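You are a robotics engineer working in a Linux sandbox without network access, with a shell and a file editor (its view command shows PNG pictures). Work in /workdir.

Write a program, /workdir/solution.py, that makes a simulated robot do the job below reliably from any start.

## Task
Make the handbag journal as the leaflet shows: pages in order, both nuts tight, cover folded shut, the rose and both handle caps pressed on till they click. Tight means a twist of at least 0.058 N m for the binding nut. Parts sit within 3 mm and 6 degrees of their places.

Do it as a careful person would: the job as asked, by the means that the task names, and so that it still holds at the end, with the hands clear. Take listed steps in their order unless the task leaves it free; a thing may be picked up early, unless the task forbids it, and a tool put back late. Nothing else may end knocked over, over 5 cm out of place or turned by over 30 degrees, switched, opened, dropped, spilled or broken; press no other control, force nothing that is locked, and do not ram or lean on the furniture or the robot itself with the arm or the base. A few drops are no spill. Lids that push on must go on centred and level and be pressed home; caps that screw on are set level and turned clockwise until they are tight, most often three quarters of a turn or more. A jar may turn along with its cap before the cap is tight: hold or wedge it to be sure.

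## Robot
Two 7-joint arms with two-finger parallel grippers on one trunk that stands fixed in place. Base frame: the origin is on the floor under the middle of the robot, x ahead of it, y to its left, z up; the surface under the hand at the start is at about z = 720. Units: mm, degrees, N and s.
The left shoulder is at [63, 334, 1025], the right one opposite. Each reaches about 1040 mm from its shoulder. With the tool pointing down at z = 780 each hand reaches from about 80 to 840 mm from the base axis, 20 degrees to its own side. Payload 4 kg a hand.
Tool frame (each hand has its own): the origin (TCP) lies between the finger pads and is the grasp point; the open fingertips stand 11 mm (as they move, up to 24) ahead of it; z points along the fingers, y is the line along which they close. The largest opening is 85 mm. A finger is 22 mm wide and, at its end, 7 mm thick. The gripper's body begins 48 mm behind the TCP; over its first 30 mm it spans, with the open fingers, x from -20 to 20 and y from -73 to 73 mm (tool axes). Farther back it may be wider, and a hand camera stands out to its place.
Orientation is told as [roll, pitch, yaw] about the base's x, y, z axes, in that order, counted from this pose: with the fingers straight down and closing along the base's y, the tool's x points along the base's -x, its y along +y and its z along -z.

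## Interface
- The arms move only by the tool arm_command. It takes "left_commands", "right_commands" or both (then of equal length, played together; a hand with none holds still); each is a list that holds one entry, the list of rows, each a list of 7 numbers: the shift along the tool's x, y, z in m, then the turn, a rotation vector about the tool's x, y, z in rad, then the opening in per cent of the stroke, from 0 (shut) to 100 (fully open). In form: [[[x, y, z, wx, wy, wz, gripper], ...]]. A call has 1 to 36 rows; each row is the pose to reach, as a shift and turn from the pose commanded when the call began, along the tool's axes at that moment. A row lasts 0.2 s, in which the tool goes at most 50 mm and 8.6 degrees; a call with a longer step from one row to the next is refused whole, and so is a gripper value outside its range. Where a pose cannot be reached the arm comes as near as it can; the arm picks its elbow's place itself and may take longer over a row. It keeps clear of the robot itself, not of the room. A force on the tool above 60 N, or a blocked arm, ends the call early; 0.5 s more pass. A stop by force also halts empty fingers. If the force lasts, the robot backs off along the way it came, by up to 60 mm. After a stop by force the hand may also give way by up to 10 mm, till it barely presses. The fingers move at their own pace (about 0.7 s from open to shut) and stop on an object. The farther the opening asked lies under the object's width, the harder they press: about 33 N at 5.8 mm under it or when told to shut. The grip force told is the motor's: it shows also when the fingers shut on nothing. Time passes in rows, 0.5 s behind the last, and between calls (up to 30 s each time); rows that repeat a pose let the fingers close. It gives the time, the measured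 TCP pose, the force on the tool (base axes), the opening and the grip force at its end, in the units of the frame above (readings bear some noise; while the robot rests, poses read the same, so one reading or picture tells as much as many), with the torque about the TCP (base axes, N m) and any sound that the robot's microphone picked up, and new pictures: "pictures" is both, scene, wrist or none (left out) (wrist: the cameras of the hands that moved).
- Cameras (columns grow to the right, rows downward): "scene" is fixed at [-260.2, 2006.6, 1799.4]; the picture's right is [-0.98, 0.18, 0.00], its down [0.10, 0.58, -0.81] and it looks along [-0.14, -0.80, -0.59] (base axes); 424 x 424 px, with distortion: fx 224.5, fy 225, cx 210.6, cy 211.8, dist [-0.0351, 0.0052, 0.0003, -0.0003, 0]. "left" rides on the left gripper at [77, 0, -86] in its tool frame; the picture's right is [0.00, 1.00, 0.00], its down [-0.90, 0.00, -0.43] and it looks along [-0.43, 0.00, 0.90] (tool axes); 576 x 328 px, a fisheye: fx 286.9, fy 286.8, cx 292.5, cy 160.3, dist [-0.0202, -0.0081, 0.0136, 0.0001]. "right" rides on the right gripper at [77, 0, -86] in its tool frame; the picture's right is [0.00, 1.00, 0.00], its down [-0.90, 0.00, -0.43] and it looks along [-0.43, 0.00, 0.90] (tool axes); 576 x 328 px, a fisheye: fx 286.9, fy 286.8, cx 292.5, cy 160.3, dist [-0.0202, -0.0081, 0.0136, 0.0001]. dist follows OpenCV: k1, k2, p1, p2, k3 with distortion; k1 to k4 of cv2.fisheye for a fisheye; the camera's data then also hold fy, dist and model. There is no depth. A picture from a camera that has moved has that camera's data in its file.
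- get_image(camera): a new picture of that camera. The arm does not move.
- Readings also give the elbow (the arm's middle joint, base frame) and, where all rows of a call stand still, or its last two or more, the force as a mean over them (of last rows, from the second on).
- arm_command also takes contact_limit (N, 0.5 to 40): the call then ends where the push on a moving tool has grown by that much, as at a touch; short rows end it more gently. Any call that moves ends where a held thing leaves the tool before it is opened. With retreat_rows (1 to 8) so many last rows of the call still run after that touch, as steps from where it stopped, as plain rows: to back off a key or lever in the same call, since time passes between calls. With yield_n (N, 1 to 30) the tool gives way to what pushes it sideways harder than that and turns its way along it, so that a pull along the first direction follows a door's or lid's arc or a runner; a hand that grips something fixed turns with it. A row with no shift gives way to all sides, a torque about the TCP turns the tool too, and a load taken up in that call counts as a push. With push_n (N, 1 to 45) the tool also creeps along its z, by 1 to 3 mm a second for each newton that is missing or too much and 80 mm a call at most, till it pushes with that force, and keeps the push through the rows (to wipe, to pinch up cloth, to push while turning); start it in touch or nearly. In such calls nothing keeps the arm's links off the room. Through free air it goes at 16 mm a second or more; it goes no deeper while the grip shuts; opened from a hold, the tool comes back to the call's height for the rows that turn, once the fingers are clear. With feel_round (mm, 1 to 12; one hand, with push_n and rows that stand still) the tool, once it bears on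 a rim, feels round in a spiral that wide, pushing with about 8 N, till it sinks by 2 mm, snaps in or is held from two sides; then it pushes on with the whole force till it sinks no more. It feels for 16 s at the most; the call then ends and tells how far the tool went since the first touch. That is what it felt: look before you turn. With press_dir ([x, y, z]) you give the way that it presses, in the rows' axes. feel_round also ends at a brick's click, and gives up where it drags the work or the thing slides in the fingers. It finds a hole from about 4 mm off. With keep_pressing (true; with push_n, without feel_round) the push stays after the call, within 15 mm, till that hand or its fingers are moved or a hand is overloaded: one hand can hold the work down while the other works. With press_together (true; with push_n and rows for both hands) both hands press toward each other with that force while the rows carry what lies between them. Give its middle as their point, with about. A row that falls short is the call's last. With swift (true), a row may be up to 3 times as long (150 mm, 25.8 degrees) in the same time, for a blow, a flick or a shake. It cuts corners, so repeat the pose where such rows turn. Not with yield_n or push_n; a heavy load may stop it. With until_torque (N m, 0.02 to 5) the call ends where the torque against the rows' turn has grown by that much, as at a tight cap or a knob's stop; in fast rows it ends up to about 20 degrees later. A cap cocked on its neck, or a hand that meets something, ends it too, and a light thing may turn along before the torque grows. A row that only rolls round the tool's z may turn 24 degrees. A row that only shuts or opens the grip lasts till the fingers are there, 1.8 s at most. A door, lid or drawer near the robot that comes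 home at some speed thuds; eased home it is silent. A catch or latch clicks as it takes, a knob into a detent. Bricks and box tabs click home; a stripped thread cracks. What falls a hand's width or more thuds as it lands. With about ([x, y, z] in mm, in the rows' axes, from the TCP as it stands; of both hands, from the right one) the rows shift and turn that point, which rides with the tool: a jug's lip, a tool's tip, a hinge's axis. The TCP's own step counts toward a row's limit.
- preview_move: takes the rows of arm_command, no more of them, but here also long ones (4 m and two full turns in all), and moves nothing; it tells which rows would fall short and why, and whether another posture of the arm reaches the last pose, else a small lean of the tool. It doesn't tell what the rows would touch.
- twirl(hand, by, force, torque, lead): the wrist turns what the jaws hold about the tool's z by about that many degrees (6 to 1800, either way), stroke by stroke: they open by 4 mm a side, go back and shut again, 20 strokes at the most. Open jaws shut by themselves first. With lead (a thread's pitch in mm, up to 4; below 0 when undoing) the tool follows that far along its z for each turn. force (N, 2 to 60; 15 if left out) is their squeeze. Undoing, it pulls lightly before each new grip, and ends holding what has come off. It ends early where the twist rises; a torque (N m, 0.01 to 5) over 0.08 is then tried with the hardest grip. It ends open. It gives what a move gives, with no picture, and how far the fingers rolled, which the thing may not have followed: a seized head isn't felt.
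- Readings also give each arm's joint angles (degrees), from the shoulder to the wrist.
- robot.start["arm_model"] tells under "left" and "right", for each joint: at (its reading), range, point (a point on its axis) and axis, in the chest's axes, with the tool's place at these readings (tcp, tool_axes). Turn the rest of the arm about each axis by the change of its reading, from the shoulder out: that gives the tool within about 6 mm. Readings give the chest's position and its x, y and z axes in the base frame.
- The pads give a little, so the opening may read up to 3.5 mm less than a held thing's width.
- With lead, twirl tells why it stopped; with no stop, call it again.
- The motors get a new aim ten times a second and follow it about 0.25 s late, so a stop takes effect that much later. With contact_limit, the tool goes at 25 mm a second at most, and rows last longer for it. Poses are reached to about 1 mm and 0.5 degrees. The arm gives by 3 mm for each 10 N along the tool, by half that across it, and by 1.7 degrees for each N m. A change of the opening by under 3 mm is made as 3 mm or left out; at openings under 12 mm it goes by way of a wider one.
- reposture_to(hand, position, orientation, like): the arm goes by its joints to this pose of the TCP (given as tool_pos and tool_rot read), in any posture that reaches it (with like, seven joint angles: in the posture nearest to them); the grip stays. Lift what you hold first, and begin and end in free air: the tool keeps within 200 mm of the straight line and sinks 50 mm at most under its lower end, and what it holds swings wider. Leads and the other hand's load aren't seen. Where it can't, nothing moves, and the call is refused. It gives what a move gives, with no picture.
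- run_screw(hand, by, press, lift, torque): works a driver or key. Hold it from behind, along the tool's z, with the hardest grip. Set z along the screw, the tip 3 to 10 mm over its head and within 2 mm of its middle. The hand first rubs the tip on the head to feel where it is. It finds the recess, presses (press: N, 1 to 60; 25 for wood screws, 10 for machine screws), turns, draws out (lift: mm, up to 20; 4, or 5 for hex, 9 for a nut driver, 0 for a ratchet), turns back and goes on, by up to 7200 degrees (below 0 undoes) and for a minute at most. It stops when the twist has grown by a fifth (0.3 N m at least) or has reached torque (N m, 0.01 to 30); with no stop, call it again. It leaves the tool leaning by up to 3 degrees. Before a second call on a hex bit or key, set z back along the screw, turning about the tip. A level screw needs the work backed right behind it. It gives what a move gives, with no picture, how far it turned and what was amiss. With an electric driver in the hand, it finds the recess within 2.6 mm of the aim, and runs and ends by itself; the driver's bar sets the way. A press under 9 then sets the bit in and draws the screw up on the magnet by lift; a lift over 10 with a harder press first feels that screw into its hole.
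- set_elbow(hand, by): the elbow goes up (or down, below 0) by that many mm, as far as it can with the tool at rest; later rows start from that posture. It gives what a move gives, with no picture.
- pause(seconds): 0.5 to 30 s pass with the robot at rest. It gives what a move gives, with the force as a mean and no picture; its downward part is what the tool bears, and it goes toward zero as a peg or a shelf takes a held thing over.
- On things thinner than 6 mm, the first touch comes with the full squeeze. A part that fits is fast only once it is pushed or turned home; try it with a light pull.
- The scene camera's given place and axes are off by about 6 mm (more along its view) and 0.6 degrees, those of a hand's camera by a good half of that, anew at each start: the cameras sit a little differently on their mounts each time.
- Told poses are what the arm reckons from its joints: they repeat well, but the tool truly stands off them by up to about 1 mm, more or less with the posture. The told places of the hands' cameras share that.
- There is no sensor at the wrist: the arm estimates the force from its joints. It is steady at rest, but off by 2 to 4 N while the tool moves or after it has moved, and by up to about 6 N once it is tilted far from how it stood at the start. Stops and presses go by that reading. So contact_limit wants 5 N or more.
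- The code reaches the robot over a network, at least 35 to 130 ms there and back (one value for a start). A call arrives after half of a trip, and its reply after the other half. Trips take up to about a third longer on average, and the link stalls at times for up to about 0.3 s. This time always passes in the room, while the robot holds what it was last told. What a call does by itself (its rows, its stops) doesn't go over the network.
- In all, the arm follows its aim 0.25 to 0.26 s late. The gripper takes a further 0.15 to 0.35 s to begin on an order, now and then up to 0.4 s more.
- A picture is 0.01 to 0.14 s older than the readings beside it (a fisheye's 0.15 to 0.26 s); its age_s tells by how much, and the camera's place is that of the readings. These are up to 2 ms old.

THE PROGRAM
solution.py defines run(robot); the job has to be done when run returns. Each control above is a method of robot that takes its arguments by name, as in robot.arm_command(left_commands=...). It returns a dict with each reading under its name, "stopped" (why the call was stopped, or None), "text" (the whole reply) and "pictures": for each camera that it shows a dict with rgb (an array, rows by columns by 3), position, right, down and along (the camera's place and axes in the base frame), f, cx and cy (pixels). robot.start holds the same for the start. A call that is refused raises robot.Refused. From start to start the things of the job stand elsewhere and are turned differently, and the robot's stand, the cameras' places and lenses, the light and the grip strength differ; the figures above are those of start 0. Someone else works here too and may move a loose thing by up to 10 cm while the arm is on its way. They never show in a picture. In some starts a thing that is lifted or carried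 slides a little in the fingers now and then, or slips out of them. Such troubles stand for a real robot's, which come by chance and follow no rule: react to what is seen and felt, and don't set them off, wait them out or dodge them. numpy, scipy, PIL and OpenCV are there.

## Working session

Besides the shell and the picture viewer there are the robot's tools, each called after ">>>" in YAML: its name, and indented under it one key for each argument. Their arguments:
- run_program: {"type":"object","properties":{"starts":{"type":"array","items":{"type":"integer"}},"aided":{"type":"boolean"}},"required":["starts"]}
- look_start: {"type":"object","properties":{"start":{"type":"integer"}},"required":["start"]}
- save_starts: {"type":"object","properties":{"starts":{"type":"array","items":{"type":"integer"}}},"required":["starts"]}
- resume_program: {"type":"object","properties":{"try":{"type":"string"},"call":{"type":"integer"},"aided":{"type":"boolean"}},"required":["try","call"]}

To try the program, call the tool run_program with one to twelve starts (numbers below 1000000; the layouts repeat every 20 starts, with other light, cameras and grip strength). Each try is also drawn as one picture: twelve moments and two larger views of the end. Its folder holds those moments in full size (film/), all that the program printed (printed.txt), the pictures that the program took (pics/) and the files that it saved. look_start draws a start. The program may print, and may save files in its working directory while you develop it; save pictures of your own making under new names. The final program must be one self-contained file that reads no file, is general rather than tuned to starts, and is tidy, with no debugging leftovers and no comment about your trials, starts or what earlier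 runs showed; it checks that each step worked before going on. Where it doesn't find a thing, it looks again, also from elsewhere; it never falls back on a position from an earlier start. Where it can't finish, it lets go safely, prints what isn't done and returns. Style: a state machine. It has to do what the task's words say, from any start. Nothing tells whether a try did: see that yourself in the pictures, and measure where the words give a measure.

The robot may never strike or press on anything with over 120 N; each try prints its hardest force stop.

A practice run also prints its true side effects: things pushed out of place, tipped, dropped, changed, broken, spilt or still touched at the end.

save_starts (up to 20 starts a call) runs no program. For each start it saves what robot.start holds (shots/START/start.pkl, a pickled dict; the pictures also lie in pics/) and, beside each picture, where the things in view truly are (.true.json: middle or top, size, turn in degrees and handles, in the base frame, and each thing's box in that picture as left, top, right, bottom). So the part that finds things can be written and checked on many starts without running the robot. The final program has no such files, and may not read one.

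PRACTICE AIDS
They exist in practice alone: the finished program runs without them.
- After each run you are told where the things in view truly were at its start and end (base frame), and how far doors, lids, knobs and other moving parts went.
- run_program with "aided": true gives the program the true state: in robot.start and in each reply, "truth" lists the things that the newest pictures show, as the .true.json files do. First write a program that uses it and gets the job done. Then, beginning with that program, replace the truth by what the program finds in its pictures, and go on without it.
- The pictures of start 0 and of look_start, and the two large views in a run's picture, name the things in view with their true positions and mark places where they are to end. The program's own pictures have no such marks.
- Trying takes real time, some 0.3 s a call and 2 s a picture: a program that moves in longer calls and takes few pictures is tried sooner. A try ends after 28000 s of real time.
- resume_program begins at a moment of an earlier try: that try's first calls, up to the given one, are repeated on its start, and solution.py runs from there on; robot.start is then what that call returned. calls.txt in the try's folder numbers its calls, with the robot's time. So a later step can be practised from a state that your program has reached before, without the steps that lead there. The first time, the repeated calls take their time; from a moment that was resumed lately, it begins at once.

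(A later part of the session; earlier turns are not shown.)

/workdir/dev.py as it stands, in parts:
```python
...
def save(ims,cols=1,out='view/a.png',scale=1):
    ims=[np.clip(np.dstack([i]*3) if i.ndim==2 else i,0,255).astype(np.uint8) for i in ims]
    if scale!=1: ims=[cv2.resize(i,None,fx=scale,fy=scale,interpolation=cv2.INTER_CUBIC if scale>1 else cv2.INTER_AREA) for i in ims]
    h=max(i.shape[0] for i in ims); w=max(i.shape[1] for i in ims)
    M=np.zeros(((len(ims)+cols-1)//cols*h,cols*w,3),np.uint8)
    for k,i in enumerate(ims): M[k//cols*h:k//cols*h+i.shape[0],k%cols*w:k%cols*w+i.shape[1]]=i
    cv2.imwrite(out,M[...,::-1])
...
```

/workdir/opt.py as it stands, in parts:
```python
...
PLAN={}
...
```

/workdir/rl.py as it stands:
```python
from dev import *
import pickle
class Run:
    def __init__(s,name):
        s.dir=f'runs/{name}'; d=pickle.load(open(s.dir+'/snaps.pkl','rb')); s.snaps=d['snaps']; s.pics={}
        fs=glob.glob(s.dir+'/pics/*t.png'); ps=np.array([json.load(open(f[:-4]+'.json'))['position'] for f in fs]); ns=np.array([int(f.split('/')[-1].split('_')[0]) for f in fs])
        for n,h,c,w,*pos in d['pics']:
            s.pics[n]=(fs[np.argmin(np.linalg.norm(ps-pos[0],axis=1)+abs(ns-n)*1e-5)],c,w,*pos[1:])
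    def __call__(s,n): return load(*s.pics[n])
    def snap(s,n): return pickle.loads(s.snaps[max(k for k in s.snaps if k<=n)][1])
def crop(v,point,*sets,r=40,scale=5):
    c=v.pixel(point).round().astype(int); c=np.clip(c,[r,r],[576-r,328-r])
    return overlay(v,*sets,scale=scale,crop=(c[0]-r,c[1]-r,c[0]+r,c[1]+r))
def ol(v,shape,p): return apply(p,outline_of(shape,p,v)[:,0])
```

>>> run_program:
  starts: [40,41,42,43,44,45,46,47,48,49,51,58]
  aided: true

```text
start 40: the program ran to its end; ended at 763 s after 265 calls; force stops 0; side effects: none; picture: runs/028_start40/film.png
truly, at the start (base frame, mm): journal cover middle [594.0, 155.0, 753.0], turned 91.0 degrees; board page middle [430.0, 55.0, 735.0], turned -88.0 degrees; board page middle [438.0, -130.0, 735.0], turned -88.0 degrees; board page middle [423.0, 239.0, 735.0], turned -88.0 degrees; board page middle [434.0, -38.0, 735.0], turned -88.0 degrees; board page middle [427.0, 147.0, 735.0], turned -88.0 degrees; bead handle middle [603.0, -210.0, 735.0], turned -134.0 degrees; binding nut middle [355.0, 300.0, 730.0], turned 81.0 degrees; binding nut middle [587.0, 418.0, 730.0], turned 59.0 degrees; rose button middle [547.0, 356.0, 732.0], turned 138.0 degrees; handle cap middle [439.0, -237.0, 732.0], turned 16.0 degrees; handle cap middle [382.0, -252.0, 732.0], turned 133.0 degrees; journal cover flap middle [591.0, 262.0, 734.0], turned to -0.0 degrees (shut 90.0, open 0.0); page rest middle [431.0, 51.0, 730.0], turned -88.0 degrees; journal cover top strip middle [592.0, 220.0, 735.0], turned to -0.1 degrees (shut 90.0, open 0.0); project board middle [525.0, 58.0, 723.0], turned -88.0 degrees
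truly, at the end (base frame, mm): journal cover middle [594.0, 46.0, 753.0], turned -88.0 degrees; board page middle [593.0, 67.0, 737.0], turned -88.0 degrees; board page middle [593.0, 67.0, 740.0], turned -88.0 degrees; board page middle [594.0, 66.0, 743.0], turned -88.0 degrees; board page middle [594.0, 66.0, 746.0], turned -88.0 degrees; board page middle [511.0, 102.0, 745.0], turned -85.0 degrees; bead handle middle [603.0, -210.0, 735.0], turned -134.0 degrees; binding nut middle [355.0, 300.0, 730.0], turned 81.0 degrees; binding nut middle [587.0, 418.0, 730.0], turned 59.0 degrees; rose button middle [547.0, 356.0, 732.0], turned 138.0 degrees; handle cap middle [439.0, -237.0, 732.0], turned 16.0 degrees; handle cap middle [382.0, -252.0, 732.0], turned 133.0 degrees; journal cover front panel middle [590.0, 169.0, 735.0], turned to -0.1 degrees (shut 90.0, open 0.0); journal cover spine middle [592.0, 110.0, 735.0], turned to 0.0 degrees (shut 90.0, open 0.0); page rest middle [431.0, 51.0, 730.0], turned -88.0 degrees; project board middle [525.0, 58.0, 723.0], turned -88.0 degrees
truly, parts that move: journal cover flap turns from 90 (shut) to 0 (open) degrees: -0 at the start, -0.4 to -0 on the way, -0.4 at the end; journal cover top strip turns from 90 (shut) to 0 (open) degrees: -0.1 at the start, -0.1 to 0.5 on the way, 0.2 at the end; journal cover spine turns from 90 (shut) to 0 (open) degrees: -0 at the start, -0 to 0.4 on the way, 0 at the end; journal cover front panel turns from 90 (shut) to 0 (open) degrees: -0 at the start, -0.1 to -0 on the way, -0.1 at the end
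SURVEY@0 SEAT_COVE@3 SEAT_COVE@19 CALIBRATE@20 SEAT_COVE@49 CALIBRATE@50 STACK_PAG@50 Trouble while stacking the pages: dropped on purpose
STACK_PAG@67 STACK_PAG@87 Trouble while stacking the pages: dropped on purpose
STACK_PAG@100 STACK_PAG@120 Trouble while stacking the pages: dropped on purpose
STACK_PAG@133 STACK_PAG@153 Trouble while stacking the pages: dropped on purpose
STACK_PAG@166 STACK_PAG@185 Trouble while stacking the pages: dropped on purpose
STACK_PAG@198 Trouble while stacking the pages: the pink page has slid in the fingers
STACK_PAG@209 Trouble while stacking the pages: the pages were not found
STACK_PAG@218 Trouble while stacking the pages: the pages were not found
STACK_PAG@227 Trouble while stacking the pages: the pages were not found
STACK_PAG@236 Trouble while stacking the pages: the pages were not found
STACK_PAG@245 Trouble while stacking the pages: the pages were not found
STACK_PAG@254 Trouble while stacking the pages: the pages were not found
end 265 759.2 real 1048
QUIT

start 41: the program ran to its end; ended at 659 s after 313 calls; force stops 0; side effects: none; picture: runs/028_start41/film.png
truly, at the start (base frame, mm): journal cover middle [593.0, 350.0, 749.0], turned 80.0 degrees; board page middle [437.0, 194.0, 735.0], turned -90.0 degrees; board page middle [436.0, 9.0, 735.0], turned -90.0 degrees; board page middle [438.0, 379.0, 735.0], turned -90.0 degrees; board page middle [437.0, 101.0, 735.0], turned -90.0 degrees; board page middle [438.0, 286.0, 735.0], turned -90.0 degrees; bead handle middle [580.0, -165.0, 733.0], turned -59.0 degrees; binding nut middle [525.0, 474.0, 730.0], turned 47.0 degrees; binding nut middle [658.0, 515.0, 730.0], turned 75.0 degrees; rose button middle [379.0, 491.0, 732.0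], turned 118.0 degrees; handle cap middle [527.0, 14.0, 732.0], turned 103.0 degrees; handle cap middle [407.0, -104.0, 732.0], turned 50.0 degrees; page rest middle [437.0, 190.0, 730.0], turned -90.0 degrees; journal cover flap middle [612.0, 454.0, 727.0], turned to 1.3 degrees (shut 90.0, open 0.0); journal cover top strip middle [604.0, 413.0, 728.0], turned to 2.7 degrees (shut 90.0, open 0.0); project board middle [532.0, 193.0, 723.0], turned -90.0 degrees
truly, at the end (base frame, mm): journal cover middle [605.0, 174.0, 753.0], turned -90.0 degrees; board page middle [604.0, 195.0, 737.0], turned -90.0 degrees; board page middle [601.0, 122.0, 737.0], turned -109.0 degrees; board page middle [438.0, 379.0, 735.0], turned -90.0 degrees; board page middle [437.0, 101.0, 735.0], turned -90.0 degrees; board page middle [438.0, 286.0, 735.0], turned -90.0 degrees; bead handle middle [580.0, -165.0, 733.0], turned -59.0 degrees; binding nut middle [525.0, 474.0, 730.0], turned 47.0 degrees; rose button middle [379.0, 491.0, 732.0], turned 118.0 degrees; handle cap middle [527.0, 14.0, 732.0], turned 103.0 degrees; handle cap middle [407.0, -104.0, 732.0], turned 50.0 degrees; pressing block middle [603.0, 188.0, 730.0], turned -90.0 degrees; project board middle [533.0, 193.0, 723.0], turned -90.0 degrees; journal cover spine middle [605.0, 238.0, 735.0], turned to 0.2 degrees (shut 90.0, open 0.0); journal cover top strip middle [605.0, 109.0, 735.0], turned to -0.0 degrees (shut 90.0, open 0.0); journal cover front panel middle [605.0, 297.0, 735.0], turned to -0.3 degrees (shut 90.0, open 0.0)
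truly, parts that move: journal cover flap turns from 90 (shut) to 0 (open) degrees: 1.3 at the start, -0 to 1.3 on the way, 0 at the end; journal cover top strip turns from 90 (shut) to 0 (open) degrees: 2.7 at the start, 0 to 2.7 on the way, -0 at the end; journal cover spine turns from 90 (shut) to 0 (open) degrees: -0.9 at the start, -0.9 to 0.2 on the way, 0.2 at the end; journal cover front panel turns from 90 (shut) to 0 (open) degrees: -0.4 at the start, -0.4 to -0.3 on the way, -0.3 at the end
SURVEY@0 SEAT_COVE@3 SEAT_COVE@20 CALIBRATE@21 SEAT_COVE@50 CALIBRATE@51 STACK_PAG@51 Trouble while stacking the pages: dropped on purpose
STACK_PAG@69 STACK_PAG@95 Trouble while stacking the pages: dropped on purpose
STACK_PAG@112 Trouble while stacking the pages: the yellow page has slid in the fingers
STACK_PAG@135 Trouble while stacking the pages: dropped on purpose
STACK_PAG@155 Trouble while stacking the pages: the yellow page has slid in the fingers
STACK_PAG@176 Trouble while stacking the pages: dropped on purpose
STACK_PAG@199 Trouble while stacking the pages: the yellow page has slid in the fingers
STACK_PAG@219 Trouble while stacking the pages: dropped on purpose
STACK_PAG@238 Trouble while stacking the pages: the yellow page has slid in the fingers
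STACK_PAG@259 Trouble while stacking the pages: the yellow page has slid in the fingers
STACK_PAG@276 Trouble while stacking the pages: the yellow page has slid in the fingers
STACK_PAG@297 Trouble while stacking the pages: the yellow page has slid in the fingers
end 313 658.7 real 941
QUIT

start 42: the program ran to its end; ended at 741 s after 294 calls; force stops 0; side effects: none; picture: runs/028_start42/film.png
truly, at the start (base frame, mm): journal cover middle [544.0, 44.0, 751.0], turned 97.0 degrees; board page middle [380.0, -86.0, 735.0], turned -90.0 degrees; board page middle [382.0, -271.0, 735.0], turned -90.0 degrees; board page middle [379.0, 99.0, 735.0], turned -90.0 degrees; board page middle [381.0, -179.0, 735.0], turned -90.0 degrees; board page middle [380.0, 6.0, 735.0], turned -90.0 degrees; bead handle middle [539.0, -269.0, 736.0], turned 162.0 degrees; binding nut middle [366.0, 249.0, 730.0], turned -30.0 degrees; binding nut middle [521.0, 249.0, 730.0], turned -84.0 degrees; rose button middle [417.0, 216.0, 732.0], turned 17.0 degrees; handle cap middle [406.0, -326.0, 732.0], turned 78.0 degrees; handle cap middle [336.0, -423.0, 732.0], turned -16.0 degrees; journal cover front panel middle [558.0, -79.0, 740.0], turned to -0.3 degrees (shut 90.0, open 0.0); pressing block middle [545.0, -90.0, 730.0], turned -90.0 degrees; project board middle [475.0, -86.0, 723.0], turned -90.0 degrees; journal cover spine middle [552.0, -21.0, 737.0], turned to -0.8 degrees (shut 90.0, open 0.0)
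truly, at the end (base frame, mm): journal cover middle [547.0, -111.0, 753.0], turned -88.0 degrees; board page middle [546.0, -90.0, 737.0], turned -88.0 degrees; board page middle [546.0, -90.0, 743.0], turned -88.0 degrees; board page middle [379.0, 99.0, 735.0], turned -90.0 degrees; board page middle [546.0, -90.0, 740.0], turned -88.0 degrees; board page middle [380.0, 6.0, 735.0], turned -90.0 degrees; bead handle middle [536.0, -412.0, 735.0], turned 162.0 degrees; binding nut middle [521.0, 249.0, 730.0], turned -84.0 degrees; rose button middle [417.0, 216.0, 732.0], turned 17.0 degrees; handle cap middle [406.0, -326.0, 732.0], turned 78.0 degrees; handle cap middle [336.0, -423.0, 732.0], turned -16.0 degrees; journal cover spine middle [545.0, -47.0, 735.0], turned to 0.1 degrees (shut 90.0, open 0.0); pressing block middle [545.0, -90.0, 730.0], turned -90.0 degrees; project board middle [475.0, -86.0, 723.0], turned -90.0 degrees; journal cover front panel middle [543.0, 12.0, 735.0], turned to 0.0 degrees (shut 90.0, open 0.0); journal cover top strip middle [549.0, -176.0, 735.0], turned to 0.3 degrees (shut 90.0, open 0.0)
truly, parts that move: journal cover front panel turns from 90 (shut) to 0 (open) degrees: -0.3 at the start, -0.3 to 0.1 on the way, 0 at the end; journal cover spine turns from 90 (shut) to 0 (open) degrees: -0.8 at the start, -0.9 to 0.1 on the way, 0.1 at the end; journal cover flap turns from 90 (shut) to 0 (open) degrees: 0.5 at the start, -0 to 0.6 on the way, -0 at the end; journal cover top strip turns from 90 (shut) to 0 (open) degrees: 0.9 at the start, 0 to 1.1 on the way, 0.3 at the end
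SURVEY@0 SEAT_COVE@3 SEAT_COVE@19 SEAT_COVE@37 CALIBRATE@38 SEAT_COVE@67 CALIBRATE@68 STACK_PAG@68 Trouble while stacking the pages: dropped on purpose
STACK_PAG@82 STACK_PAG@98 Trouble while stacking the pages: dropped on purpose
STACK_PAG@111 Trouble while stacking the pages: the pages were not found
STACK_PAG@120 Trouble while stacking the pages: the yellow page does not lie on the stack
STACK_PAG@144 Trouble while stacking the pages: dropped on purpose
STACK_PAG@160 Trouble while stacking the pages: the yellow page does not lie on the stack
STACK_PAG@183 Trouble while stacking the pages: dropped on purpose
STACK_PAG@198 Trouble while stacking the pages: the fingers did not close on the part
STACK_PAG@208 Trouble while stacking the pages: the yellow page does not lie on the stack
STACK_PAG@232 Trouble while stacking the pages: dropped on purpose
STACK_PAG@247 Trouble while stacking the pages: the yellow page does not lie on the stack
STACK_PAG@271 Trouble while stacking the pages: the yellow page does not lie on the stack
end 294 740.8 real 1048
QUIT

start 43: the program ran to its end; ended at 1131 s after 469 calls; force stops 0; side effects: none; picture: runs/028_start43/film.png
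truly, at the start (base frame, mm): journal cover middle [494.0, 73.0, 753.0], turned 93.0 degrees; board page middle [337.0, 118.0, 735.0], turned -90.0 degrees; board page middle [336.0, -67.0, 735.0], turned -90.0 degrees; board page middle [338.0, 303.0, 735.0], turned -90.0 degrees; board page middle [337.0, 25.0, 735.0], turned -90.0 degrees; board page middle [337.0, 210.0, 735.0], turned -90.0 degrees; bead handle middle [546.0, -192.0, 734.0], turned 120.0 degrees; binding nut middle [351.0, 355.0, 730.0], turned -61.0 degrees; binding nut middle [565.0, 413.0, 730.0], turned -40.0 degrees; rose button middle [396.0, 466.0, 732.0], turned 75.0 degrees; handle cap middle [344.0, -192.0, 732.0], turned -135.0 degrees; handle cap middle [289.0, -219.0, 732.0], turned -174.0 degrees; journal cover flap middle [488.0, 180.0, 735.0], turned to 0.0 degrees (shut 90.0, open 0.0); journal cover spine middle [497.0, 9.0, 735.0], turned to -0.0 degrees (shut 90.0, open 0.0); journal cover front panel middle [500.0, -50.0, 734.0], turned to -0.1 degrees (shut 90.0, open 0.0); page rest middle [337.0, 114.0, 730.0], turned -90.0 degrees
truly, at the end (base frame, mm): journal cover middle [502.0, 90.0, 753.0], turned -90.0 degrees; board page middle [337.0, 118.0, 735.0], turned -90.0 degrees; board page middle [336.0, -67.0, 735.0], turned -90.0 degrees; board page middle [338.0, 303.0, 735.0], turned -90.0 degrees; board page middle [337.0, 25.0, 735.0], turned -90.0 degrees; board page middle [336.0, 210.0, 735.0], turned -91.0 degrees; bead handle middle [546.0, -192.0, 734.0], turned 120.0 degrees; binding nut middle [385.0, 249.0, 732.0], turned 92.0 degrees; handle cap middle [344.0, -192.0, 732.0], turned -135.0 degrees; handle cap middle [289.0, -219.0, 732.0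], turned -174.0 degrees; handle rest middle [481.0, -199.0, 730.0], turned -90.0 degrees; journal cover flap middle [501.0, -17.0, 735.0], turned to -0.0 degrees (shut 90.0, open 0.0); journal cover top strip middle [502.0, 25.0, 735.0], turned to 0.0 degrees (shut 90.0, open 0.0); pressing block middle [502.0, 113.0, 730.0], turned -90.0 degrees; project board middle [432.0, 118.0, 723.0], turned -90.0 degrees; journal cover spine middle [502.0, 154.0, 735.0], turned to 0.1 degrees (shut 90.0, open 0.0)
truly, parts that move: journal cover flap turns from 90 (shut) to 0 (open) degrees: 0 at the start, 0 to 0 on the way, -0 at the end; journal cover spine turns from 90 (shut) to 0 (open) degrees: -0 at the start, -0 to 0.1 on the way, 0.1 at the end; journal cover front panel turns from 90 (shut) to 0 (open) degrees: -0.1 at the start, -0.1 to -0.1 on the way, -0.1 at the end; journal cover top strip turns from 90 (shut) to 0 (open) degrees: 0 at the start, 0 to 0 on the way, 0 at the end
SURVEY@0 SEAT_COVE@3 SEAT_COVE@20 CALIBRATE@22 SEAT_COVE@51 CALIBRATE@52 SET_NUTS@52 Trouble while setting the nuts on their posts: dropped on purpose
SET_NUTS@71 Trouble while setting the nuts on their posts: the nut is not where it was
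SET_NUTS@125 Trouble while setting the nuts on their posts: no loose nut was found
SET_NUTS@301 Trouble while setting the nuts on their posts: no loose nut was found
end 469 1129.8 real 1269
QUIT

start 44: the program ran to its end; ended at 1184 s after 511 calls; force stops 0; side effects: none; picture: runs/028_start44/film.png
truly, at the start (base frame, mm): journal cover middle [554.0, 59.0, 753.0], turned -91.0 degrees; board page middle [389.0, 83.0, 735.0], turned -91.0 degrees; board page middle [387.0, -102.0, 735.0], turned -91.0 degrees; board page middle [392.0, 268.0, 735.0], turned -91.0 degrees; board page middle [388.0, -10.0, 735.0], turned -91.0 degrees; board page middle [390.0, 175.0, 735.0], turned -91.0 degrees; bead handle middle [561.0, -229.0, 736.0], turned -151.0 degrees; binding nut middle [425.0, 364.0, 730.0], turned 59.0 degrees; binding nut middle [577.0, 252.0, 730.0], turned 157.0 degrees; rose button middle [387.0, 410.0, 732.0], turned 40.0 degrees; handle cap middle [414.0, -282.0, 732.0], turned 89.0 degrees; handle cap middle [372.0, -302.0, 732.0], turned 54.0 degrees; journal cover front panel middle [556.0, 183.0, 735.0], turned to -0.0 degrees (shut 90.0, open 0.0); journal cover spine middle [555.0, 123.0, 735.0], turned to 0.0 degrees (shut 90.0, open 0.0); page rest middle [389.0, 79.0, 730.0], turned -91.0 degrees; pressing block middle [554.0, 76.0, 730.0], turned -91.0 degrees
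truly, at the end (base frame, mm): journal cover middle [554.0, 59.0, 753.0], turned -91.0 degrees; board page middle [389.0, 83.0, 735.0], turned -91.0 degrees; board page middle [387.0, -102.0, 735.0], turned -91.0 degrees; board page middle [390.0, 268.0, 735.0], turned -92.0 degrees; board page middle [388.0, -10.0, 735.0], turned -91.0 degrees; board page middle [390.0, 175.0, 735.0], turned -91.0 degrees; bead handle middle [561.0, -229.0, 736.0], turned -151.0 degrees; binding nut middle [436.0, 236.0, 732.0], turned -180.0 degrees; binding nut middle [577.0, 252.0, 730.0], turned 157.0 degrees; handle cap middle [414.0, -282.0, 732.0], turned 89.0 degrees; handle cap middle [372.0, -302.0, 732.0], turned 54.0 degrees; page rest middle [389.0, 79.0, 730.0], turned -91.0 degrees; project board middle [484.0, 81.0, 723.0], turned -91.0 degrees; pressing block middle [554.0, 76.0, 730.0], turned -91.0 degrees; journal cover top strip middle [553.0, -5.0, 735.0], turned to 0.0 degrees (shut 90.0, open 0.0); journal cover spine middle [555.0, 123.0, 735.0], turned to 0.0 degrees (shut 90.0, open 0.0)
truly, parts that move: journal cover front panel turns from 90 (shut) to 0 (open) degrees: -0 at the start, -0 to -0 on the way, -0 at the end; journal cover spine turns from 90 (shut) to 0 (open) degrees: 0 at the start, 0 to 0 on the way, 0 at the end; journal cover top strip turns from 90 (shut) to 0 (open) degrees: -0 at the start, -0 to -0 on the way, 0 at the end; journal cover flap turns from 90 (shut) to 0 (open) degrees: -0 at the start, -0 to -0 on the way, -0 at the end
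SURVEY@0 SEAT_COVE@2 CALIBRATE@3 SEAT_COVE@32 CALIBRATE@33 SET_NUTS@33 Trouble while setting the nuts on their posts: dropped on purpose
SET_NUTS@52 Trouble while setting the nuts on their posts: dropped on purpose
SET_NUTS@73 Trouble while setting the nuts on their posts: dropped on purpose
SET_NUTS@91 Trouble while setting the nuts on their posts: the fingers did not close on the part
SET_NUTS@174 Trouble while setting the nuts on their posts: the nut is not where it was
SET_NUTS@191 Trouble while setting the nuts on their posts: the nut is not where it was
SET_NUTS@338 Trouble while setting the nuts on their posts: the nut is not where it was
SET_NUTS@356 Trouble while setting the nuts on their posts: the nut is not where it was
end 511 1184.1 real 1196
QUIT

start 45: the program ran to its end; ended at 1137 s after 506 calls; force stops 0; side effects: none; picture: runs/028_start45/film.png
truly, at the start (base frame, mm): journal cover middle [595.0, 59.0, 753.0], turned -90.0 degrees; board page middle [430.0, 80.0, 735.0], turned -90.0 degrees; board page middle [430.0, -105.0, 735.0], turned -90.0 degrees; board page middle [430.0, 265.0, 735.0], turned -90.0 degrees; board page middle [430.0, -13.0, 735.0], turned -90.0 degrees; board page middle [430.0, 172.0, 735.0], turned -90.0 degrees; bead handle middle [584.0, -284.0, 732.0], turned -47.0 degrees; binding nut middle [450.0, 314.0, 730.0], turned -73.0 degrees; binding nut middle [602.0, 394.0, 730.0], turned 108.0 degrees; rose button middle [535.0, 270.0, 732.0], turned -22.0 degrees; handle cap middle [569.0, -145.0, 732.0], turned -36.0 degrees; handle cap middle [369.0, -259.0, 732.0], turned 87.0 degrees; journal cover flap middle [595.0, -48.0, 735.0], turned to -0.0 degrees (shut 90.0, open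 0.0); journal cover top strip middle [595.0, -6.0, 735.0], turned to -0.0 degrees (shut 90.0, open 0.0); handle rest middle [575.0, -236.0, 730.0], turned -90.0 degrees; journal cover front panel middle [595.0, 182.0, 735.0], turned to -0.0 degrees (shut 90.0, open 0.0)
truly, at the end (base frame, mm): journal cover middle [595.0, 59.0, 753.0], turned -90.0 degrees; board page middle [430.0, 80.0, 735.0], turned -90.0 degrees; board page middle [430.0, -105.0, 735.0], turned -90.0 degrees; board page middle [430.0, 268.0, 735.0], turned -90.0 degrees; board page middle [430.0, -13.0, 735.0], turned -90.0 degrees; board page middle [430.0, 172.0, 735.0], turned -90.0 degrees; bead handle middle [584.0, -284.0, 732.0], turned -47.0 degrees; binding nut middle [560.0, 98.0, 759.0], turned -92.0 degrees; binding nut middle [602.0, 81.0, 739.0], turned 58.0 degrees; rose button middle [535.0, 270.0, 732.0], turned -22.0 degrees; handle cap middle [569.0, -145.0, 732.0], turned -36.0 degrees; handle cap middle [369.0, -259.0, 732.0], turned 87.0 degrees; pressing block middle [595.0, 76.0, 730.0], turned -90.0 degrees; journal cover spine middle [595.0, 123.0, 735.0], turned to 0.0 degrees (shut 90.0, open 0.0); journal cover top strip middle [595.0, -6.0, 735.0], turned to 0.0 degrees (shut 90.0, open 0.0); project board middle [525.0, 80.0, 723.0], turned -90.0 degrees
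truly, parts that move: journal cover flap turns from 90 (shut) to 0 (open) degrees: -0 at the start, -0 to -0 on the way, -0 at the end; journal cover top strip turns from 90 (shut) to 0 (open) degrees: -0 at the start, -0 to -0 on the way, 0 at the end; journal cover front panel turns from 90 (shut) to 0 (open) degrees: -0 at the start, -0.1 to -0 on the way, -0 at the end; journal cover spine turns from 90 (shut) to 0 (open) degrees: 0 at the start, 0 to 0 on the way, 0 at the end
SURVEY@0 SEAT_COVE@2 CALIBRATE@3 SEAT_COVE@32 CALIBRATE@33 SET_NUTS@33 Trouble while setting the nuts on their posts: dropped on purpose
SET_NUTS@52 Trouble while setting the nuts on their posts: dropped on purpose
SET_NUTS@74 Trouble while setting the nuts on their posts: dropped on purpose
SET_NUTS@95 SET_NUTS@199 Trouble while setting the nuts on their posts: dropped on purpose
SET_NUTS@361 Trouble while setting the nuts on their posts: dropped on purpose
end 506 1136.8 real 1159
QUIT

start 46: the program ran to its end; ended at 906 s after 381 calls; force stops 0; side effects: none; picture: runs/028_start46/film.png
truly, at the start (base frame, mm): journal cover middle [512.0, 49.0, 753.0], turned -90.0 degrees; board page middle [347.0, 70.0, 735.0], turned -90.0 degrees; board page middle [347.0, -115.0, 735.0], turned -90.0 degrees; board page middle [347.0, 255.0, 735.0], turned -90.0 degrees; board page middle [347.0, -22.0, 735.0], turned -90.0 degrees; board page middle [347.0, 163.0, 735.0], turned -90.0 degrees; bead handle middle [492.0, -233.0, 738.0], turned -90.0 degrees; binding nut middle [339.0, 335.0, 730.0], turned 73.0 degrees; binding nut middle [590.0, 316.0, 730.0], turned -96.0 degrees; rose button middle [308.0, 392.0, 732.0], turned 0.0 degrees; handle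 cap middle [263.0, -363.0, 726.0], turned -38.0 degrees; handle cap middle [294.0, -292.0, 732.0], turned 83.0 degrees; journal cover flap middle [512.0, -58.0, 735.0], turned to -0.0 degrees (shut 90.0, open 0.0); journal cover top strip middle [512.0, -16.0, 735.0], turned to -0.0 degrees (shut 90.0, open 0.0); handbag journal leaflet middle [749.0, -25.0, 853.0], turned -90.0 degrees; handle rest middle [492.0, -246.0, 730.0], turned -90.0 degrees
truly, at the end (base frame, mm): journal cover middle [516.0, 48.0, 753.0], turned -90.0 degrees; board page middle [516.0, 68.0, 737.0], turned -90.0 degrees; board page middle [517.0, 68.0, 743.0], turned -90.0 degrees; bead handle middle [509.0, 28.0, 767.0], turned -91.0 degrees; binding nut middle [340.0, 335.0, 730.0], turned 73.0 degrees; rose button middle [516.0, 26.0, 769.0], turned 120.0 degrees; handle cap middle [263.0, -363.0, 726.0], turned -38.0 degrees; handle cap middle [294.0, -292.0, 732.0], turned 83.0 degrees; handle rest middle [492.0, -246.0, 730.0], turned -90.0 degrees; journal cover top strip middle [516.0, -4.0, 749.0], turned to 86.3 degrees (shut 90.0, open 0.0); journal cover flap middle [516.0, 23.0, 763.0], turned to 93.1 degrees (shut 90.0, open 0.0); page rest middle [347.0, 66.0, 730.0], turned -90.0 degrees; journal cover front panel middle [516.0, 52.0, 761.0], turned to 88.7 degrees (shut 90.0, open 0.0); project board middle [442.0, 70.0, 723.0], turned -90.0 degrees; pressing block middle [514.0, 66.0, 730.0], turned -90.0 degrees; journal cover spine middle [516.0, 99.0, 748.0], turned to 91.0 degrees (shut 90.0, open 0.0)
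truly, parts that move: journal cover flap turns from 90 (shut) to 0 (open) degrees: -0 at the start, -0 to 100.1 on the way, 93.1 at the end; journal cover top strip turns from 90 (shut) to 0 (open) degrees: -0 at the start, -0.1 to 102.9 on the way, 86.3 at the end; journal cover front panel turns from 90 (shut) to 0 (open) degrees: -0 at the start, -0 to 98.9 on the way, 88.7 at the end; journal cover spine turns from 90 (shut) to 0 (open) degrees: 0 at the start, 0 to 101.8 on the way, 91 at the end
SURVEY@0 SEAT_COVE@2 CALIBRATE@3 SEAT_COVE@32 CALIBRATE@33 STACK_PAG@33 STACK_PAG@56 STACK_PAG@72 STACK_PAG@88 STACK_PAG@104 STACK_PAG@120 MAKE_ROOM@120 FOLD_FRON@132 FOLD_FLAP@164 Trouble while folding the flap: the flap does not lie shut over the clasp post
FOLD_FLAP@181 PRESS_ROS@197 Trouble while pressing the rose on: dropped on purpose
PRESS_ROS@216 LAY_HANDL@253 Trouble while laying the handle on its pins: dropped on purpose
LAY_HANDL@268 Trouble while laying the handle on its pins: the handle was not found
LAY_HANDL@279 Trouble while laying the handle on its pins: the handle was not found
LAY_HANDL@289 Trouble while laying the handle on its pins: the handle was not found
LAY_HANDL@299 Trouble while laying the handle on its pins: the handle was not found
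LAY_HANDL@309 Trouble while laying the handle on its pins: the handle was not found
LAY_HANDL@319 Trouble while laying the handle on its pins: the handle was not found
LAY_HANDL@329 Trouble while laying the handle on its pins: the handle was not found
LAY_HANDL@339 Trouble while laying the handle on its pins: the handle was not found
LAY_HANDL@349 Trouble while laying the handle on its pins: the handle was not found
LAY_HANDL@359 Trouble while laying the handle on its pins: the handle was not found
LAY_HANDL@369 Trouble while laying the handle on its pins: the handle was not found
end 381 904.6 real 1884
QUIT

start 47: the program ran to its end; ended at 815 s after 427 calls; force stops 0; side effects: none; picture: runs/028_start47/film.png
truly, at the start (base frame, mm): journal cover middle [501.0, -74.0, 753.0], turned -89.0 degrees; board page middle [336.0, -56.0, 735.0], turned -89.0 degrees; board page middle [339.0, -241.0, 735.0], turned -89.0 degrees; board page middle [333.0, 129.0, 735.0], turned -89.0 degrees; board page middle [337.0, -148.0, 735.0], turned -89.0 degrees; board page middle [334.0, 37.0, 735.0], turned -89.0 degrees; bead handle middle [472.0, -311.0, 735.0], turned -44.0 degrees; binding nut middle [432.0, 294.0, 730.0], turned 74.0 degrees; binding nut middle [535.0, 270.0, 730.0], turned 159.0 degrees; rose button middle [446.0, 222.0, 732.0], turned 166.0 degrees; handle cap middle [251.0, -66.0, 726.0], turned -38.0 degrees; handle cap middle [292.0, -308.0, 732.0], turned 143.0 degrees; journal cover front panel middle [499.0, 49.0, 735.0], turned to -0.0 degrees (shut 90.0, open 0.0); journal cover flap middle [503.0, -181.0, 735.0], turned to -0.0 degrees (shut 90.0, open 0.0); journal cover top strip middle [502.0, -139.0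, 735.0], turned to -0.0 degrees (shut 90.0, open 0.0); journal cover spine middle [500.0, -10.0, 735.0], turned to 0.0 degrees (shut 90.0, open 0.0)
truly, at the end (base frame, mm): journal cover middle [508.0, -78.0, 753.0], turned -89.0 degrees; bead handle middle [510.0, -161.0, 739.0], turned -89.0 degrees; rose button middle [509.0, -100.0, 769.0], turned -137.0 degrees; handle cap middle [441.0, -114.0, 748.0], turned -18.0 degrees; handle cap middle [577.0, -111.0, 748.0], turned -81.0 degrees; handle rest middle [487.0, -370.0, 730.0], turned -89.0 degrees; journal cover top strip middle [509.0, -130.0, 749.0], turned to 86.3 degrees (shut 90.0, open 0.0)
truly, parts that move: journal cover front panel turns from 90 (shut) to 0 (open) degrees: -0 at the start, -0 to 97 on the way, 88.2 at the end; journal cover flap turns from 90 (shut) to 0 (open) degrees: -0 at the start, -0 to 100.3 on the way, 93.1 at the end; journal cover top strip turns from 90 (shut) to 0 (open) degrees: -0 at the start, -0.1 to 99.9 on the way, 86.3 at the end; journal cover spine turns from 90 (shut) to 0 (open) degrees: 0 at the start, 0 to 101.9 on the way, 91.4 at the end
SURVEY@0 SEAT_COVE@2 CALIBRATE@3 SEAT_COVE@32 CALIBRATE@33 STACK_PAG@33 STACK_PAG@50 STACK_PAG@66 STACK_PAG@82 STACK_PAG@98 STACK_PAG@114 MAKE_ROOM@114 MAKE_ROOM@136 FOLD_FRON@146 FOLD_FLAP@178 PRESS_ROS@195 Trouble while pressing the rose on: dropped on purpose
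PRESS_ROS@214 LAY_HANDL@279 Trouble while laying the handle on its pins: dropped on purpose
LAY_HANDL@294 LAY_HANDL@309 PRESS_CAP@311 Trouble while pressing the caps on: dropped on purpose
PRESS_CAP@330 PRESS_CAP@364 Trouble while pressing the caps on: dropped on purpose
PRESS_CAP@386 PRESS_CAP@416 CHECK@416 The journal is finished.
end 427 815.0 real 2166

start 48: the program ran to its end; ended at 357 s after 156 calls; force stops 0; side effects: none; picture: runs/028_start48/film.png
truly, at the start (base frame, mm): journal cover middle [546.0, -7.0, 753.0], turned -91.0 degrees; board page middle [381.0, 16.0, 735.0], turned -91.0 degrees; board page middle [379.0, -169.0, 735.0], turned -91.0 degrees; board page middle [384.0, 201.0, 735.0], turned -91.0 degrees; board page middle [380.0, -76.0, 735.0], turned -91.0 degrees; board page middle [382.0, 109.0, 735.0], turned -91.0 degrees; bead handle middle [584.0, -339.0, 734.0], turned 88.0 degrees; binding nut middle [464.0, 348.0, 730.0], turned 134.0 degrees; binding nut middle [576.0, 340.0, 730.0], turned 16.0 degrees; rose button middle [509.0, 351.0, 732.0], turned 39.0 degrees; handle cap middle [374.0, -295.0, 732.0], turned 97.0 degrees; handle cap middle [391.0, -348.0, 732.0], turned 165.0 degrees; journal cover flap middle [544.0, -114.0, 735.0], turned to -0.0 degrees (shut 90.0, open 0.0); journal cover front panel middle [548.0, 116.0, 735.0], turned to -0.0 degrees (shut 90.0, open 0.0); journal cover top strip middle [545.0, -72.0, 735.0], turned to -0.0 degrees (shut 90.0, open 0.0); handle rest middle [522.0, -302.0, 730.0], turned -91.0 degrees
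truly, at the end (base frame, mm): journal cover middle [546.0, -7.0, 753.0], turned -91.0 degrees; board page middle [381.0, 16.0, 735.0], turned -91.0 degrees; board page middle [379.0, -169.0, 735.0], turned -91.0 degrees; board page middle [384.0, 201.0, 735.0], turned -91.0 degrees; board page middle [380.0, -76.0, 735.0], turned -91.0 degrees; board page middle [382.0, 109.0, 735.0], turned -91.0 degrees; bead handle middle [584.0, -339.0, 734.0], turned 88.0 degrees; binding nut middle [464.0, 348.0, 730.0], turned 134.0 degrees; binding nut middle [576.0, 340.0, 730.0], turned 16.0 degrees; rose button middle [509.0, 351.0, 732.0], turned 39.0 degrees; handle cap middle [374.0, -295.0, 732.0], turned 97.0 degrees; handle cap middle [391.0, -348.0, 732.0], turned 165.0 degrees; pressing block middle [546.0, 9.0, 730.0], turned -91.0 degrees; journal cover spine middle [547.0, 57.0, 735.0], turned to 0.0 degrees (shut 90.0, open 0.0); journal cover top strip middle [545.0, -72.0, 735.0], turned to -0.0 degrees (shut 90.0, open 0.0); project board middle [476.0, 15.0, 723.0], turned -91.0 degrees
truly, parts that move: journal cover flap turns from 90 (shut) to 0 (open) degrees: -0 at the start, -0 to -0 on the way, -0 at the end; journal cover front panel turns from 90 (shut) to 0 (open) degrees: -0 at the start, -0 to -0 on the way, -0 at the end; journal cover top strip turns from 90 (shut) to 0 (open) degrees: -0 at the start, -0 to -0 on the way, -0 at the end; journal cover spine turns from 90 (shut) to 0 (open) degrees: 0 at the start, 0 to 0 on the way, 0 at the end
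SURVEY@0 Trouble while finding the cover and the pressing block: the pressing block was not found
SURVEY@14 Trouble while finding the cover and the pressing block: the pressing block was not found
SURVEY@27 Trouble while finding the cover and the pressing block: the pressing block was not found
SURVEY@40 Trouble while finding the cover and the pressing block: the pressing block was not found
SURVEY@53 Trouble while finding the cover and the pressing block: the pressing block was not found
SURVEY@66 Trouble while finding the cover and the pressing block: the pressing block was not found
SURVEY@76 Trouble while finding the cover and the pressing block: the pressing block was not found
SURVEY@89 Trouble while finding the cover and the pressing block: the pressing block was not found
SURVEY@102 Trouble while finding the cover and the pressing block: the pressing block was not found
SURVEY@115 Trouble while finding the cover and the pressing block: the pressing block was not found
SURVEY@128 Trouble while finding the cover and the pressing block: the pressing block was not found
SURVEY@141 Trouble while finding the cover and the pressing block: the pressing block was not found
end 156 356.7 real 505
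QUIT

start 49: the program ran to its end; ended at 866 s after 431 calls; force stops 0; side effects: none; picture: runs/028_start49/film.png
truly, at the start (base frame, mm): journal cover middle [604.0, 58.0, 753.0], turned -90.0 degrees; board page middle [439.0, 80.0, 735.0], turned -90.0 degrees; board page middle [438.0, -105.0, 735.0], turned -90.0 degrees; board page middle [441.0, 265.0, 735.0], turned -90.0 degrees; board page middle [439.0, -12.0, 735.0], turned -90.0 degrees; board page middle [440.0, 173.0, 735.0], turned -90.0 degrees; bead handle middle [654.0, -300.0, 729.0], turned 153.0 degrees; binding nut middle [382.0, 380.0, 730.0], turned 115.0 degrees; binding nut middle [657.0, 403.0, 730.0], turned -100.0 degrees; rose button middle [567.0, 434.0, 732.0], turned -138.0 degrees; handle cap middle [350.0, -234.0, 726.0], turned 125.0 degrees; handle cap middle [480.0, -292.0, 732.0], turned -50.0 degrees; handle rest middle [582.0, -237.0, 730.0], turned -90.0 degrees; journal cover flap middle [603.0, -49.0, 735.0], turned to -0.0 degrees (shut 90.0, open 0.0); journal cover front panel middle [605.0, 181.0, 735.0], turned to -0.0 degrees (shut 90.0, open 0.0); journal cover top strip middle [604.0, -7.0, 735.0], turned to -0.0 degrees (shut 90.0, open 0.0)
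truly, at the end (base frame, mm): journal cover middle [616.0, 57.0, 753.0], turned -89.0 degrees; bead handle middle [618.0, -25.0, 739.0], turned -89.0 degrees; rose button middle [616.0, 35.0, 769.0], turned -52.0 degrees; handle rest middle [583.0, -237.0, 730.0], turned -90.0 degrees
truly, parts that move: journal cover flap turns from 90 (shut) to 0 (open) degrees: -0 at the start, -0 to 100.3 on the way, 93.1 at the end; journal cover front panel turns from 90 (shut) to 0 (open) degrees: -0 at the start, -0 to 98.7 on the way, 87.2 at the end; journal cover top strip turns from 90 (shut) to 0 (open) degrees: -0 at the start, -0.1 to 102.6 on the way, 86.3 at the end; journal cover spine turns from 90 (shut) to 0 (open) degrees: 0 at the start, 0 to 101.8 on the way, 92.5 at the end
SURVEY@0 SEAT_COVE@2 CALIBRATE@3 SEAT_COVE@32 CALIBRATE@33 STACK_PAG@33 STACK_PAG@50 STACK_PAG@66 STACK_PAG@82 STACK_PAG@98 STACK_PAG@114 MAKE_ROOM@114 FOLD_FRON@125 FOLD_FLAP@157 Trouble while folding the flap: the flap does not lie shut over the clasp post
FOLD_FLAP@174 PRESS_ROS@190 Trouble while pressing the rose on: dropped on purpose
PRESS_ROS@209 LAY_HANDL@234 Trouble while laying the handle on its pins: dropped on purpose
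LAY_HANDL@249 Trouble while laying the handle on its pins: the handle has slid in the fingers
LAY_HANDL@265 LAY_HANDL@281 PRESS_CAP@283 Trouble while pressing the caps on: dropped on purpose
PRESS_CAP@302 PRESS_CAP@339 Trouble while pressing the caps on: dropped on purpose
PRESS_CAP@360 PRESS_CAP@420 CHECK@420 The journal is finished.
end 431 866.0 real 2087

start 51: the program ran to its end; ended at 908 s after 383 calls; force stops 0; side effects: none; picture: runs/028_start51/film.png
truly, at the start (base frame, mm): journal cover middle [552.0, 64.0, 749.0], turned 71.0 degrees; board page middle [386.0, -105.0, 735.0], turned -88.0 degrees; board page middle [392.0, -290.0, 735.0], turned -88.0 degrees; board page middle [381.0, 80.0, 735.0], turned -88.0 degrees; board page middle [389.0, -197.0, 735.0], turned -88.0 degrees; board page middle [384.0, -12.0, 735.0], turned -88.0 degrees; bead handle middle [545.0, -259.0, 736.0], turned 145.0 degrees; binding nut middle [478.0, 222.0, 730.0], turned 143.0 degrees; binding nut middle [592.0, 230.0, 730.0], turned -149.0 degrees; rose button middle [377.0, 251.0, 732.0], turned 136.0 degrees; handle cap middle [357.0, -437.0, 732.0], turned -165.0 degrees; handle cap middle [314.0, -392.0, 726.0], turned -94.0 degrees; journal cover flap middle [587.0, 164.0, 728.0], turned to 1.3 degrees (shut 90.0, open 0.0); journal cover top strip middle [573.0, 124.0, 728.0], turned to 2.8 degrees (shut 90.0, open 0.0); journal cover front panel middle [511.0, -53.0, 738.0], turned to -0.5 degrees (shut 90.0, open 0.0); page rest middle [387.0, -109.0, 730.0], turned -88.0 degrees
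truly, at the end (base frame, mm): journal cover middle [557.0, -127.0, 753.0], turned -89.0 degrees; bead handle middle [586.0, -213.0, 754.0], turned 141.0 degrees; binding nut middle [478.0, 222.0, 730.0], turned 143.0 degrees; binding nut middle [592.0, 230.0, 730.0], turned -149.0 degrees; rose button middle [557.0, -149.0, 769.0], turned -112.0 degrees; handle cap middle [357.0, -437.0, 732.0], turned -165.0 degrees; handle cap middle [314.0, -392.0, 726.0], turned -94.0 degrees; page rest middle [387.0, -109.0, 730.0], turned -88.0 degrees; project board middle [482.0, -102.0, 723.0], turned -88.0 degrees; journal cover spine middle [556.0, -77.0, 748.0], turned to 91.5 degrees (shut 90.0, open 0.0); pressing block middle [554.0, -107.0, 730.0], turned -88.0 degrees; journal cover front panel middle [557.0, -123.0, 761.0], turned to 88.1 degrees (shut 90.0, open 0.0); journal cover flap middle [557.0, -152.0, 763.0], turned to 93.0 degrees (shut 90.0, open 0.0)
truly, parts that move: journal cover flap turns from 90 (shut) to 0 (open) degrees: 1.3 at the start, -0 to 100.3 on the way, 93 at the end; journal cover top strip turns from 90 (shut) to 0 (open) degrees: 2.8 at the start, -0.1 to 97.9 on the way, 86.3 at the end; journal cover front panel turns from 90 (shut) to 0 (open) degrees: -0.5 at the start, -0.5 to 96.1 on the way, 88.1 at the end; journal cover spine turns from 90 (shut) to 0 (open) degrees: 0 at the start, 0 to 101.8 on the way, 91.5 at the end
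SURVEY@0 SEAT_COVE@4 SEAT_COVE@20 SEAT_COVE@39 CALIBRATE@40 SEAT_COVE@69 CALIBRATE@70 STACK_PAG@70 STACK_PAG@87 STACK_PAG@103 STACK_PAG@119 STACK_PAG@135 STACK_PAG@151 MAKE_ROOM@151 FOLD_FRON@161 FOLD_FLAP@192 PRESS_ROS@209 Trouble while pressing the rose on: dropped on purpose
PRESS_ROS@228 LAY_HANDL@255 Trouble while laying the handle on its pins: dropped on purpose
LAY_HANDL@270 Trouble while laying the handle on its pins: the handle was not found
LAY_HANDL@281 Trouble while laying the handle on its pins: the handle was not found
LAY_HANDL@291 Trouble while laying the handle on its pins: the handle was not found
LAY_HANDL@301 Trouble while laying the handle on its pins: the handle was not found
LAY_HANDL@311 Trouble while laying the handle on its pins: the handle was not found
LAY_HANDL@321 Trouble while laying the handle on its pins: the handle was not found
LAY_HANDL@331 Trouble while laying the handle on its pins: the handle was not found
LAY_HANDL@341 Trouble while laying the handle on its pins: the handle was not found
LAY_HANDL@351 Trouble while laying the handle on its pins: the handle was not found
LAY_HANDL@361 Trouble while laying the handle on its pins: the handle was not found
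LAY_HANDL@371 Trouble while laying the handle on its pins: the handle was not found
end 383 906.8 real 1667
QUIT

start 58: the program ran to its end; ended at 1035 s after 530 calls; force stops 0; side effects: hj cover front is still touched; hj rose is still touched; picture: runs/028_start58/film.png
truly, at the start (base frame, mm): journal cover middle [635.0, 137.0, 753.0], turned 108.0 degrees; board page middle [480.0, 30.0, 735.0], turned -90.0 degrees; board page middle [480.0, -155.0, 735.0], turned -90.0 degrees; board page middle [480.0, 215.0, 735.0], turned -90.0 degrees; board page middle [480.0, -63.0, 735.0], turned -90.0 degrees; board page middle [480.0, 122.0, 735.0], turned -90.0 degrees; bead handle middle [667.0, -220.0, 735.0], turned 136.0 degrees; binding nut middle [611.0, 369.0, 730.0], turned 34.0 degrees; binding nut middle [695.0, 314.0, 730.0], turned -58.0 degrees; rose button middle [515.0, 373.0, 732.0], turned -138.0 degrees; handle cap middle [540.0, -217.0, 732.0], turned 176.0 degrees; handle cap middle [513.0, -370.0, 726.0], turned -175.0 degrees; page rest middle [480.0, 26.0, 730.0], turned -90.0 degrees; project board middle [575.0, 30.0, 723.0], turned -90.0 degrees; journal cover flap middle [602.0, 239.0, 734.0], turned to -0.0 degrees (shut 90.0, open 0.0); handle rest middle [625.0, -286.0, 730.0], turned -90.0 degrees
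truly, at the end (base frame, mm): journal cover middle [660.0, -6.0, 752.0], turned -91.0 degrees; board page middle [660.0, 15.0, 737.0], turned -91.0 degrees; board page middle [660.0, 15.0, 740.0], turned -91.0 degrees; board page middle [660.0, 15.0, 743.0], turned -91.0 degrees; board page middle [660.0, 15.0, 746.0], turned -91.0 degrees; board page middle [660.0, 15.0, 749.0], turned -91.0 degrees; bead handle middle [666.0, -272.0, 736.0], turned 137.0 degrees; binding nut middle [611.0, 372.0, 730.0], turned 34.0 degrees; binding nut middle [695.0, 317.0, 730.0], turned -58.0 degrees; rose button middle [653.0, -48.0, 833.0], turned -2.0 degrees; journal cover top strip middle [660.0, -71.0, 735.0], turned to 0.7 degrees (shut 90.0, open 0.0); journal cover front panel middle [660.0, 18.0, 762.0], turned to 123.6 degrees (shut 90.0, open 0.0); journal cover flap middle [659.0, -113.0, 734.0], turned to -1.2 degrees (shut 90.0, open 0.0); project board middle [575.0, 33.0, 723.0], turned -90.0 degrees; pressing block middle [647.0, 47.0, 730.0], turned -91.0 degrees; journal cover spine middle [661.0, 54.0, 744.0], turned to 44.7 degrees (shut 90.0, open 0.0)
truly, parts that move: journal cover flap turns from 90 (shut) to 0 (open) degrees: -0 at the start, -7.8 to 0.1 on the way, -1.2 at the end; journal cover top strip turns from 90 (shut) to 0 (open) degrees: -0.1 at the start, -0.1 to 0.7 on the way, 0.7 at the end; journal cover spine turns from 90 (shut) to 0 (open) degrees: -0.1 at the start, -0.1 to 44.9 on the way, 44.7 at the end; journal cover front panel turns from 90 (shut) to 0 (open) degrees: -0 at the start, -2.2 to 146.5 on the way, 123.6 at the end
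SURVEY@0 SEAT_COVE@4 SEAT_COVE@20 CALIBRATE@21 SEAT_COVE@50 CALIBRATE@51 STACK_PAG@51 Trouble while stacking the pages: the left arm stopped: stopped in row 3 (left hand): the held thing left the tool; the commanded pose is now the measured one
STACK_PAG@64 STACK_PAG@86 STACK_PAG@102 STACK_PAG@118 STACK_PAG@134 STACK_PAG@150 MAKE_ROOM@150 MAKE_ROOM@173 FOLD_FRON@183 FOLD_FLAP@213 PRESS_ROS@230 Trouble while pressing the rose on: dropped on purpose
PRESS_ROS@249 Trouble while pressing the rose on: the cover is not where it was
PRESS_ROS@303 Trouble while pressing the rose on: the cover is not where it was
PRESS_ROS@326 Trouble while pressing the rose on: the cover is not where it was
PRESS_ROS@349 Trouble while pressing the rose on: the cover is not where it was
PRESS_ROS@372 Trouble while pressing the rose on: the cover is not where it was
PRESS_ROS@395 Trouble while pressing the rose on: the cover is not where it was
PRESS_ROS@418 Trouble while pressing the rose on: the cover is not where it was
PRESS_ROS@441 Trouble while pressing the rose on: the cover is not where it was
PRESS_ROS@465 Trouble while pressing the rose on: the cover is not where it was
PRESS_ROS@488 Trouble while pressing the rose on: the cover is not where it was
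PRESS_ROS@511 Trouble while pressing the rose on: the cover is not where it was
end 530 1035.0 real 4076
QUIT
```

```bash
cd /workdir
cp -r src src_ctx8a; grep -h "spot_block" runs/028_start48/log.txt | head -8 | cut -c1-120; for d in runs/02[68]*; do echo -n "$(grep -h spot_block $d/log.txt | awk '{print $NF}' | tr -d ']' | head -3 | tr '\n' ' ')| "; done; cat > t.py <<'E'
from rl import *
r=Run('028_start48'); ns=sorted(r.pics)[:5]; print(ns)
save([r(n).rgb for n in ns[1:5]],2)
E
python3 t.py
```

```text
[2 13s]    spot_block V2 -> [([547.6, 6.3, 734.0], 88.5, 0.0), 0.35]
[3 16s]    spot_block V3 -> [([547.1, 6.1, 734.0], 88.5, 0.0), 0.35]
[4 18s]    spot_block V4 -> [([547.1, 6.0, 734.0], 88.5, 0.0), 0.35]
[6 22s]    spot_block V6 -> [([551.7, 7.7, 734.0], 88.5, 0.0), 0.3]
[7 24s]    spot_block V7 -> [([547.6, 6.0, 734.0], 88.5, 0.0), 0.36]
[8 26s]    spot_block V8 -> [([548.6, 7.0, 734.0], 88.5, 0.0), 0.36]
[10 30s]    spot_block V10 -> [([546.1, 6.5, 734.0], 89.2, 0.0), 0.36]
[11 33s]    spot_block V11 -> [([547.4, 6.0, 734.0], 88.5, 0.0), 0.35]
0.27 0.51 0.46 | 0.6 0.64 0.67 | 0.47 0.37 0.39 | 0.42 0.52 | 0.55 0.63 | 0.49 0.51 | 0.26 0.64 0.6 | 0.38 0.41 | 0.52 0.59 | 0.56 0.54 | 0.62 0.62 0.43 | 0.72 0.63 0.64 | 0.48 0.51 0.59 | 0.44 0.58 0.65 | 0.48 0.6 | 0.46 0.64 | 0.39 0.54 | 0.51 0.61 | 0.35 0.35 0.35 | 0.52 0.53 | 0.27 0.56 0.51 | 0.63 0.64 0.6 | [0, 2, 3, 4, 5]
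```

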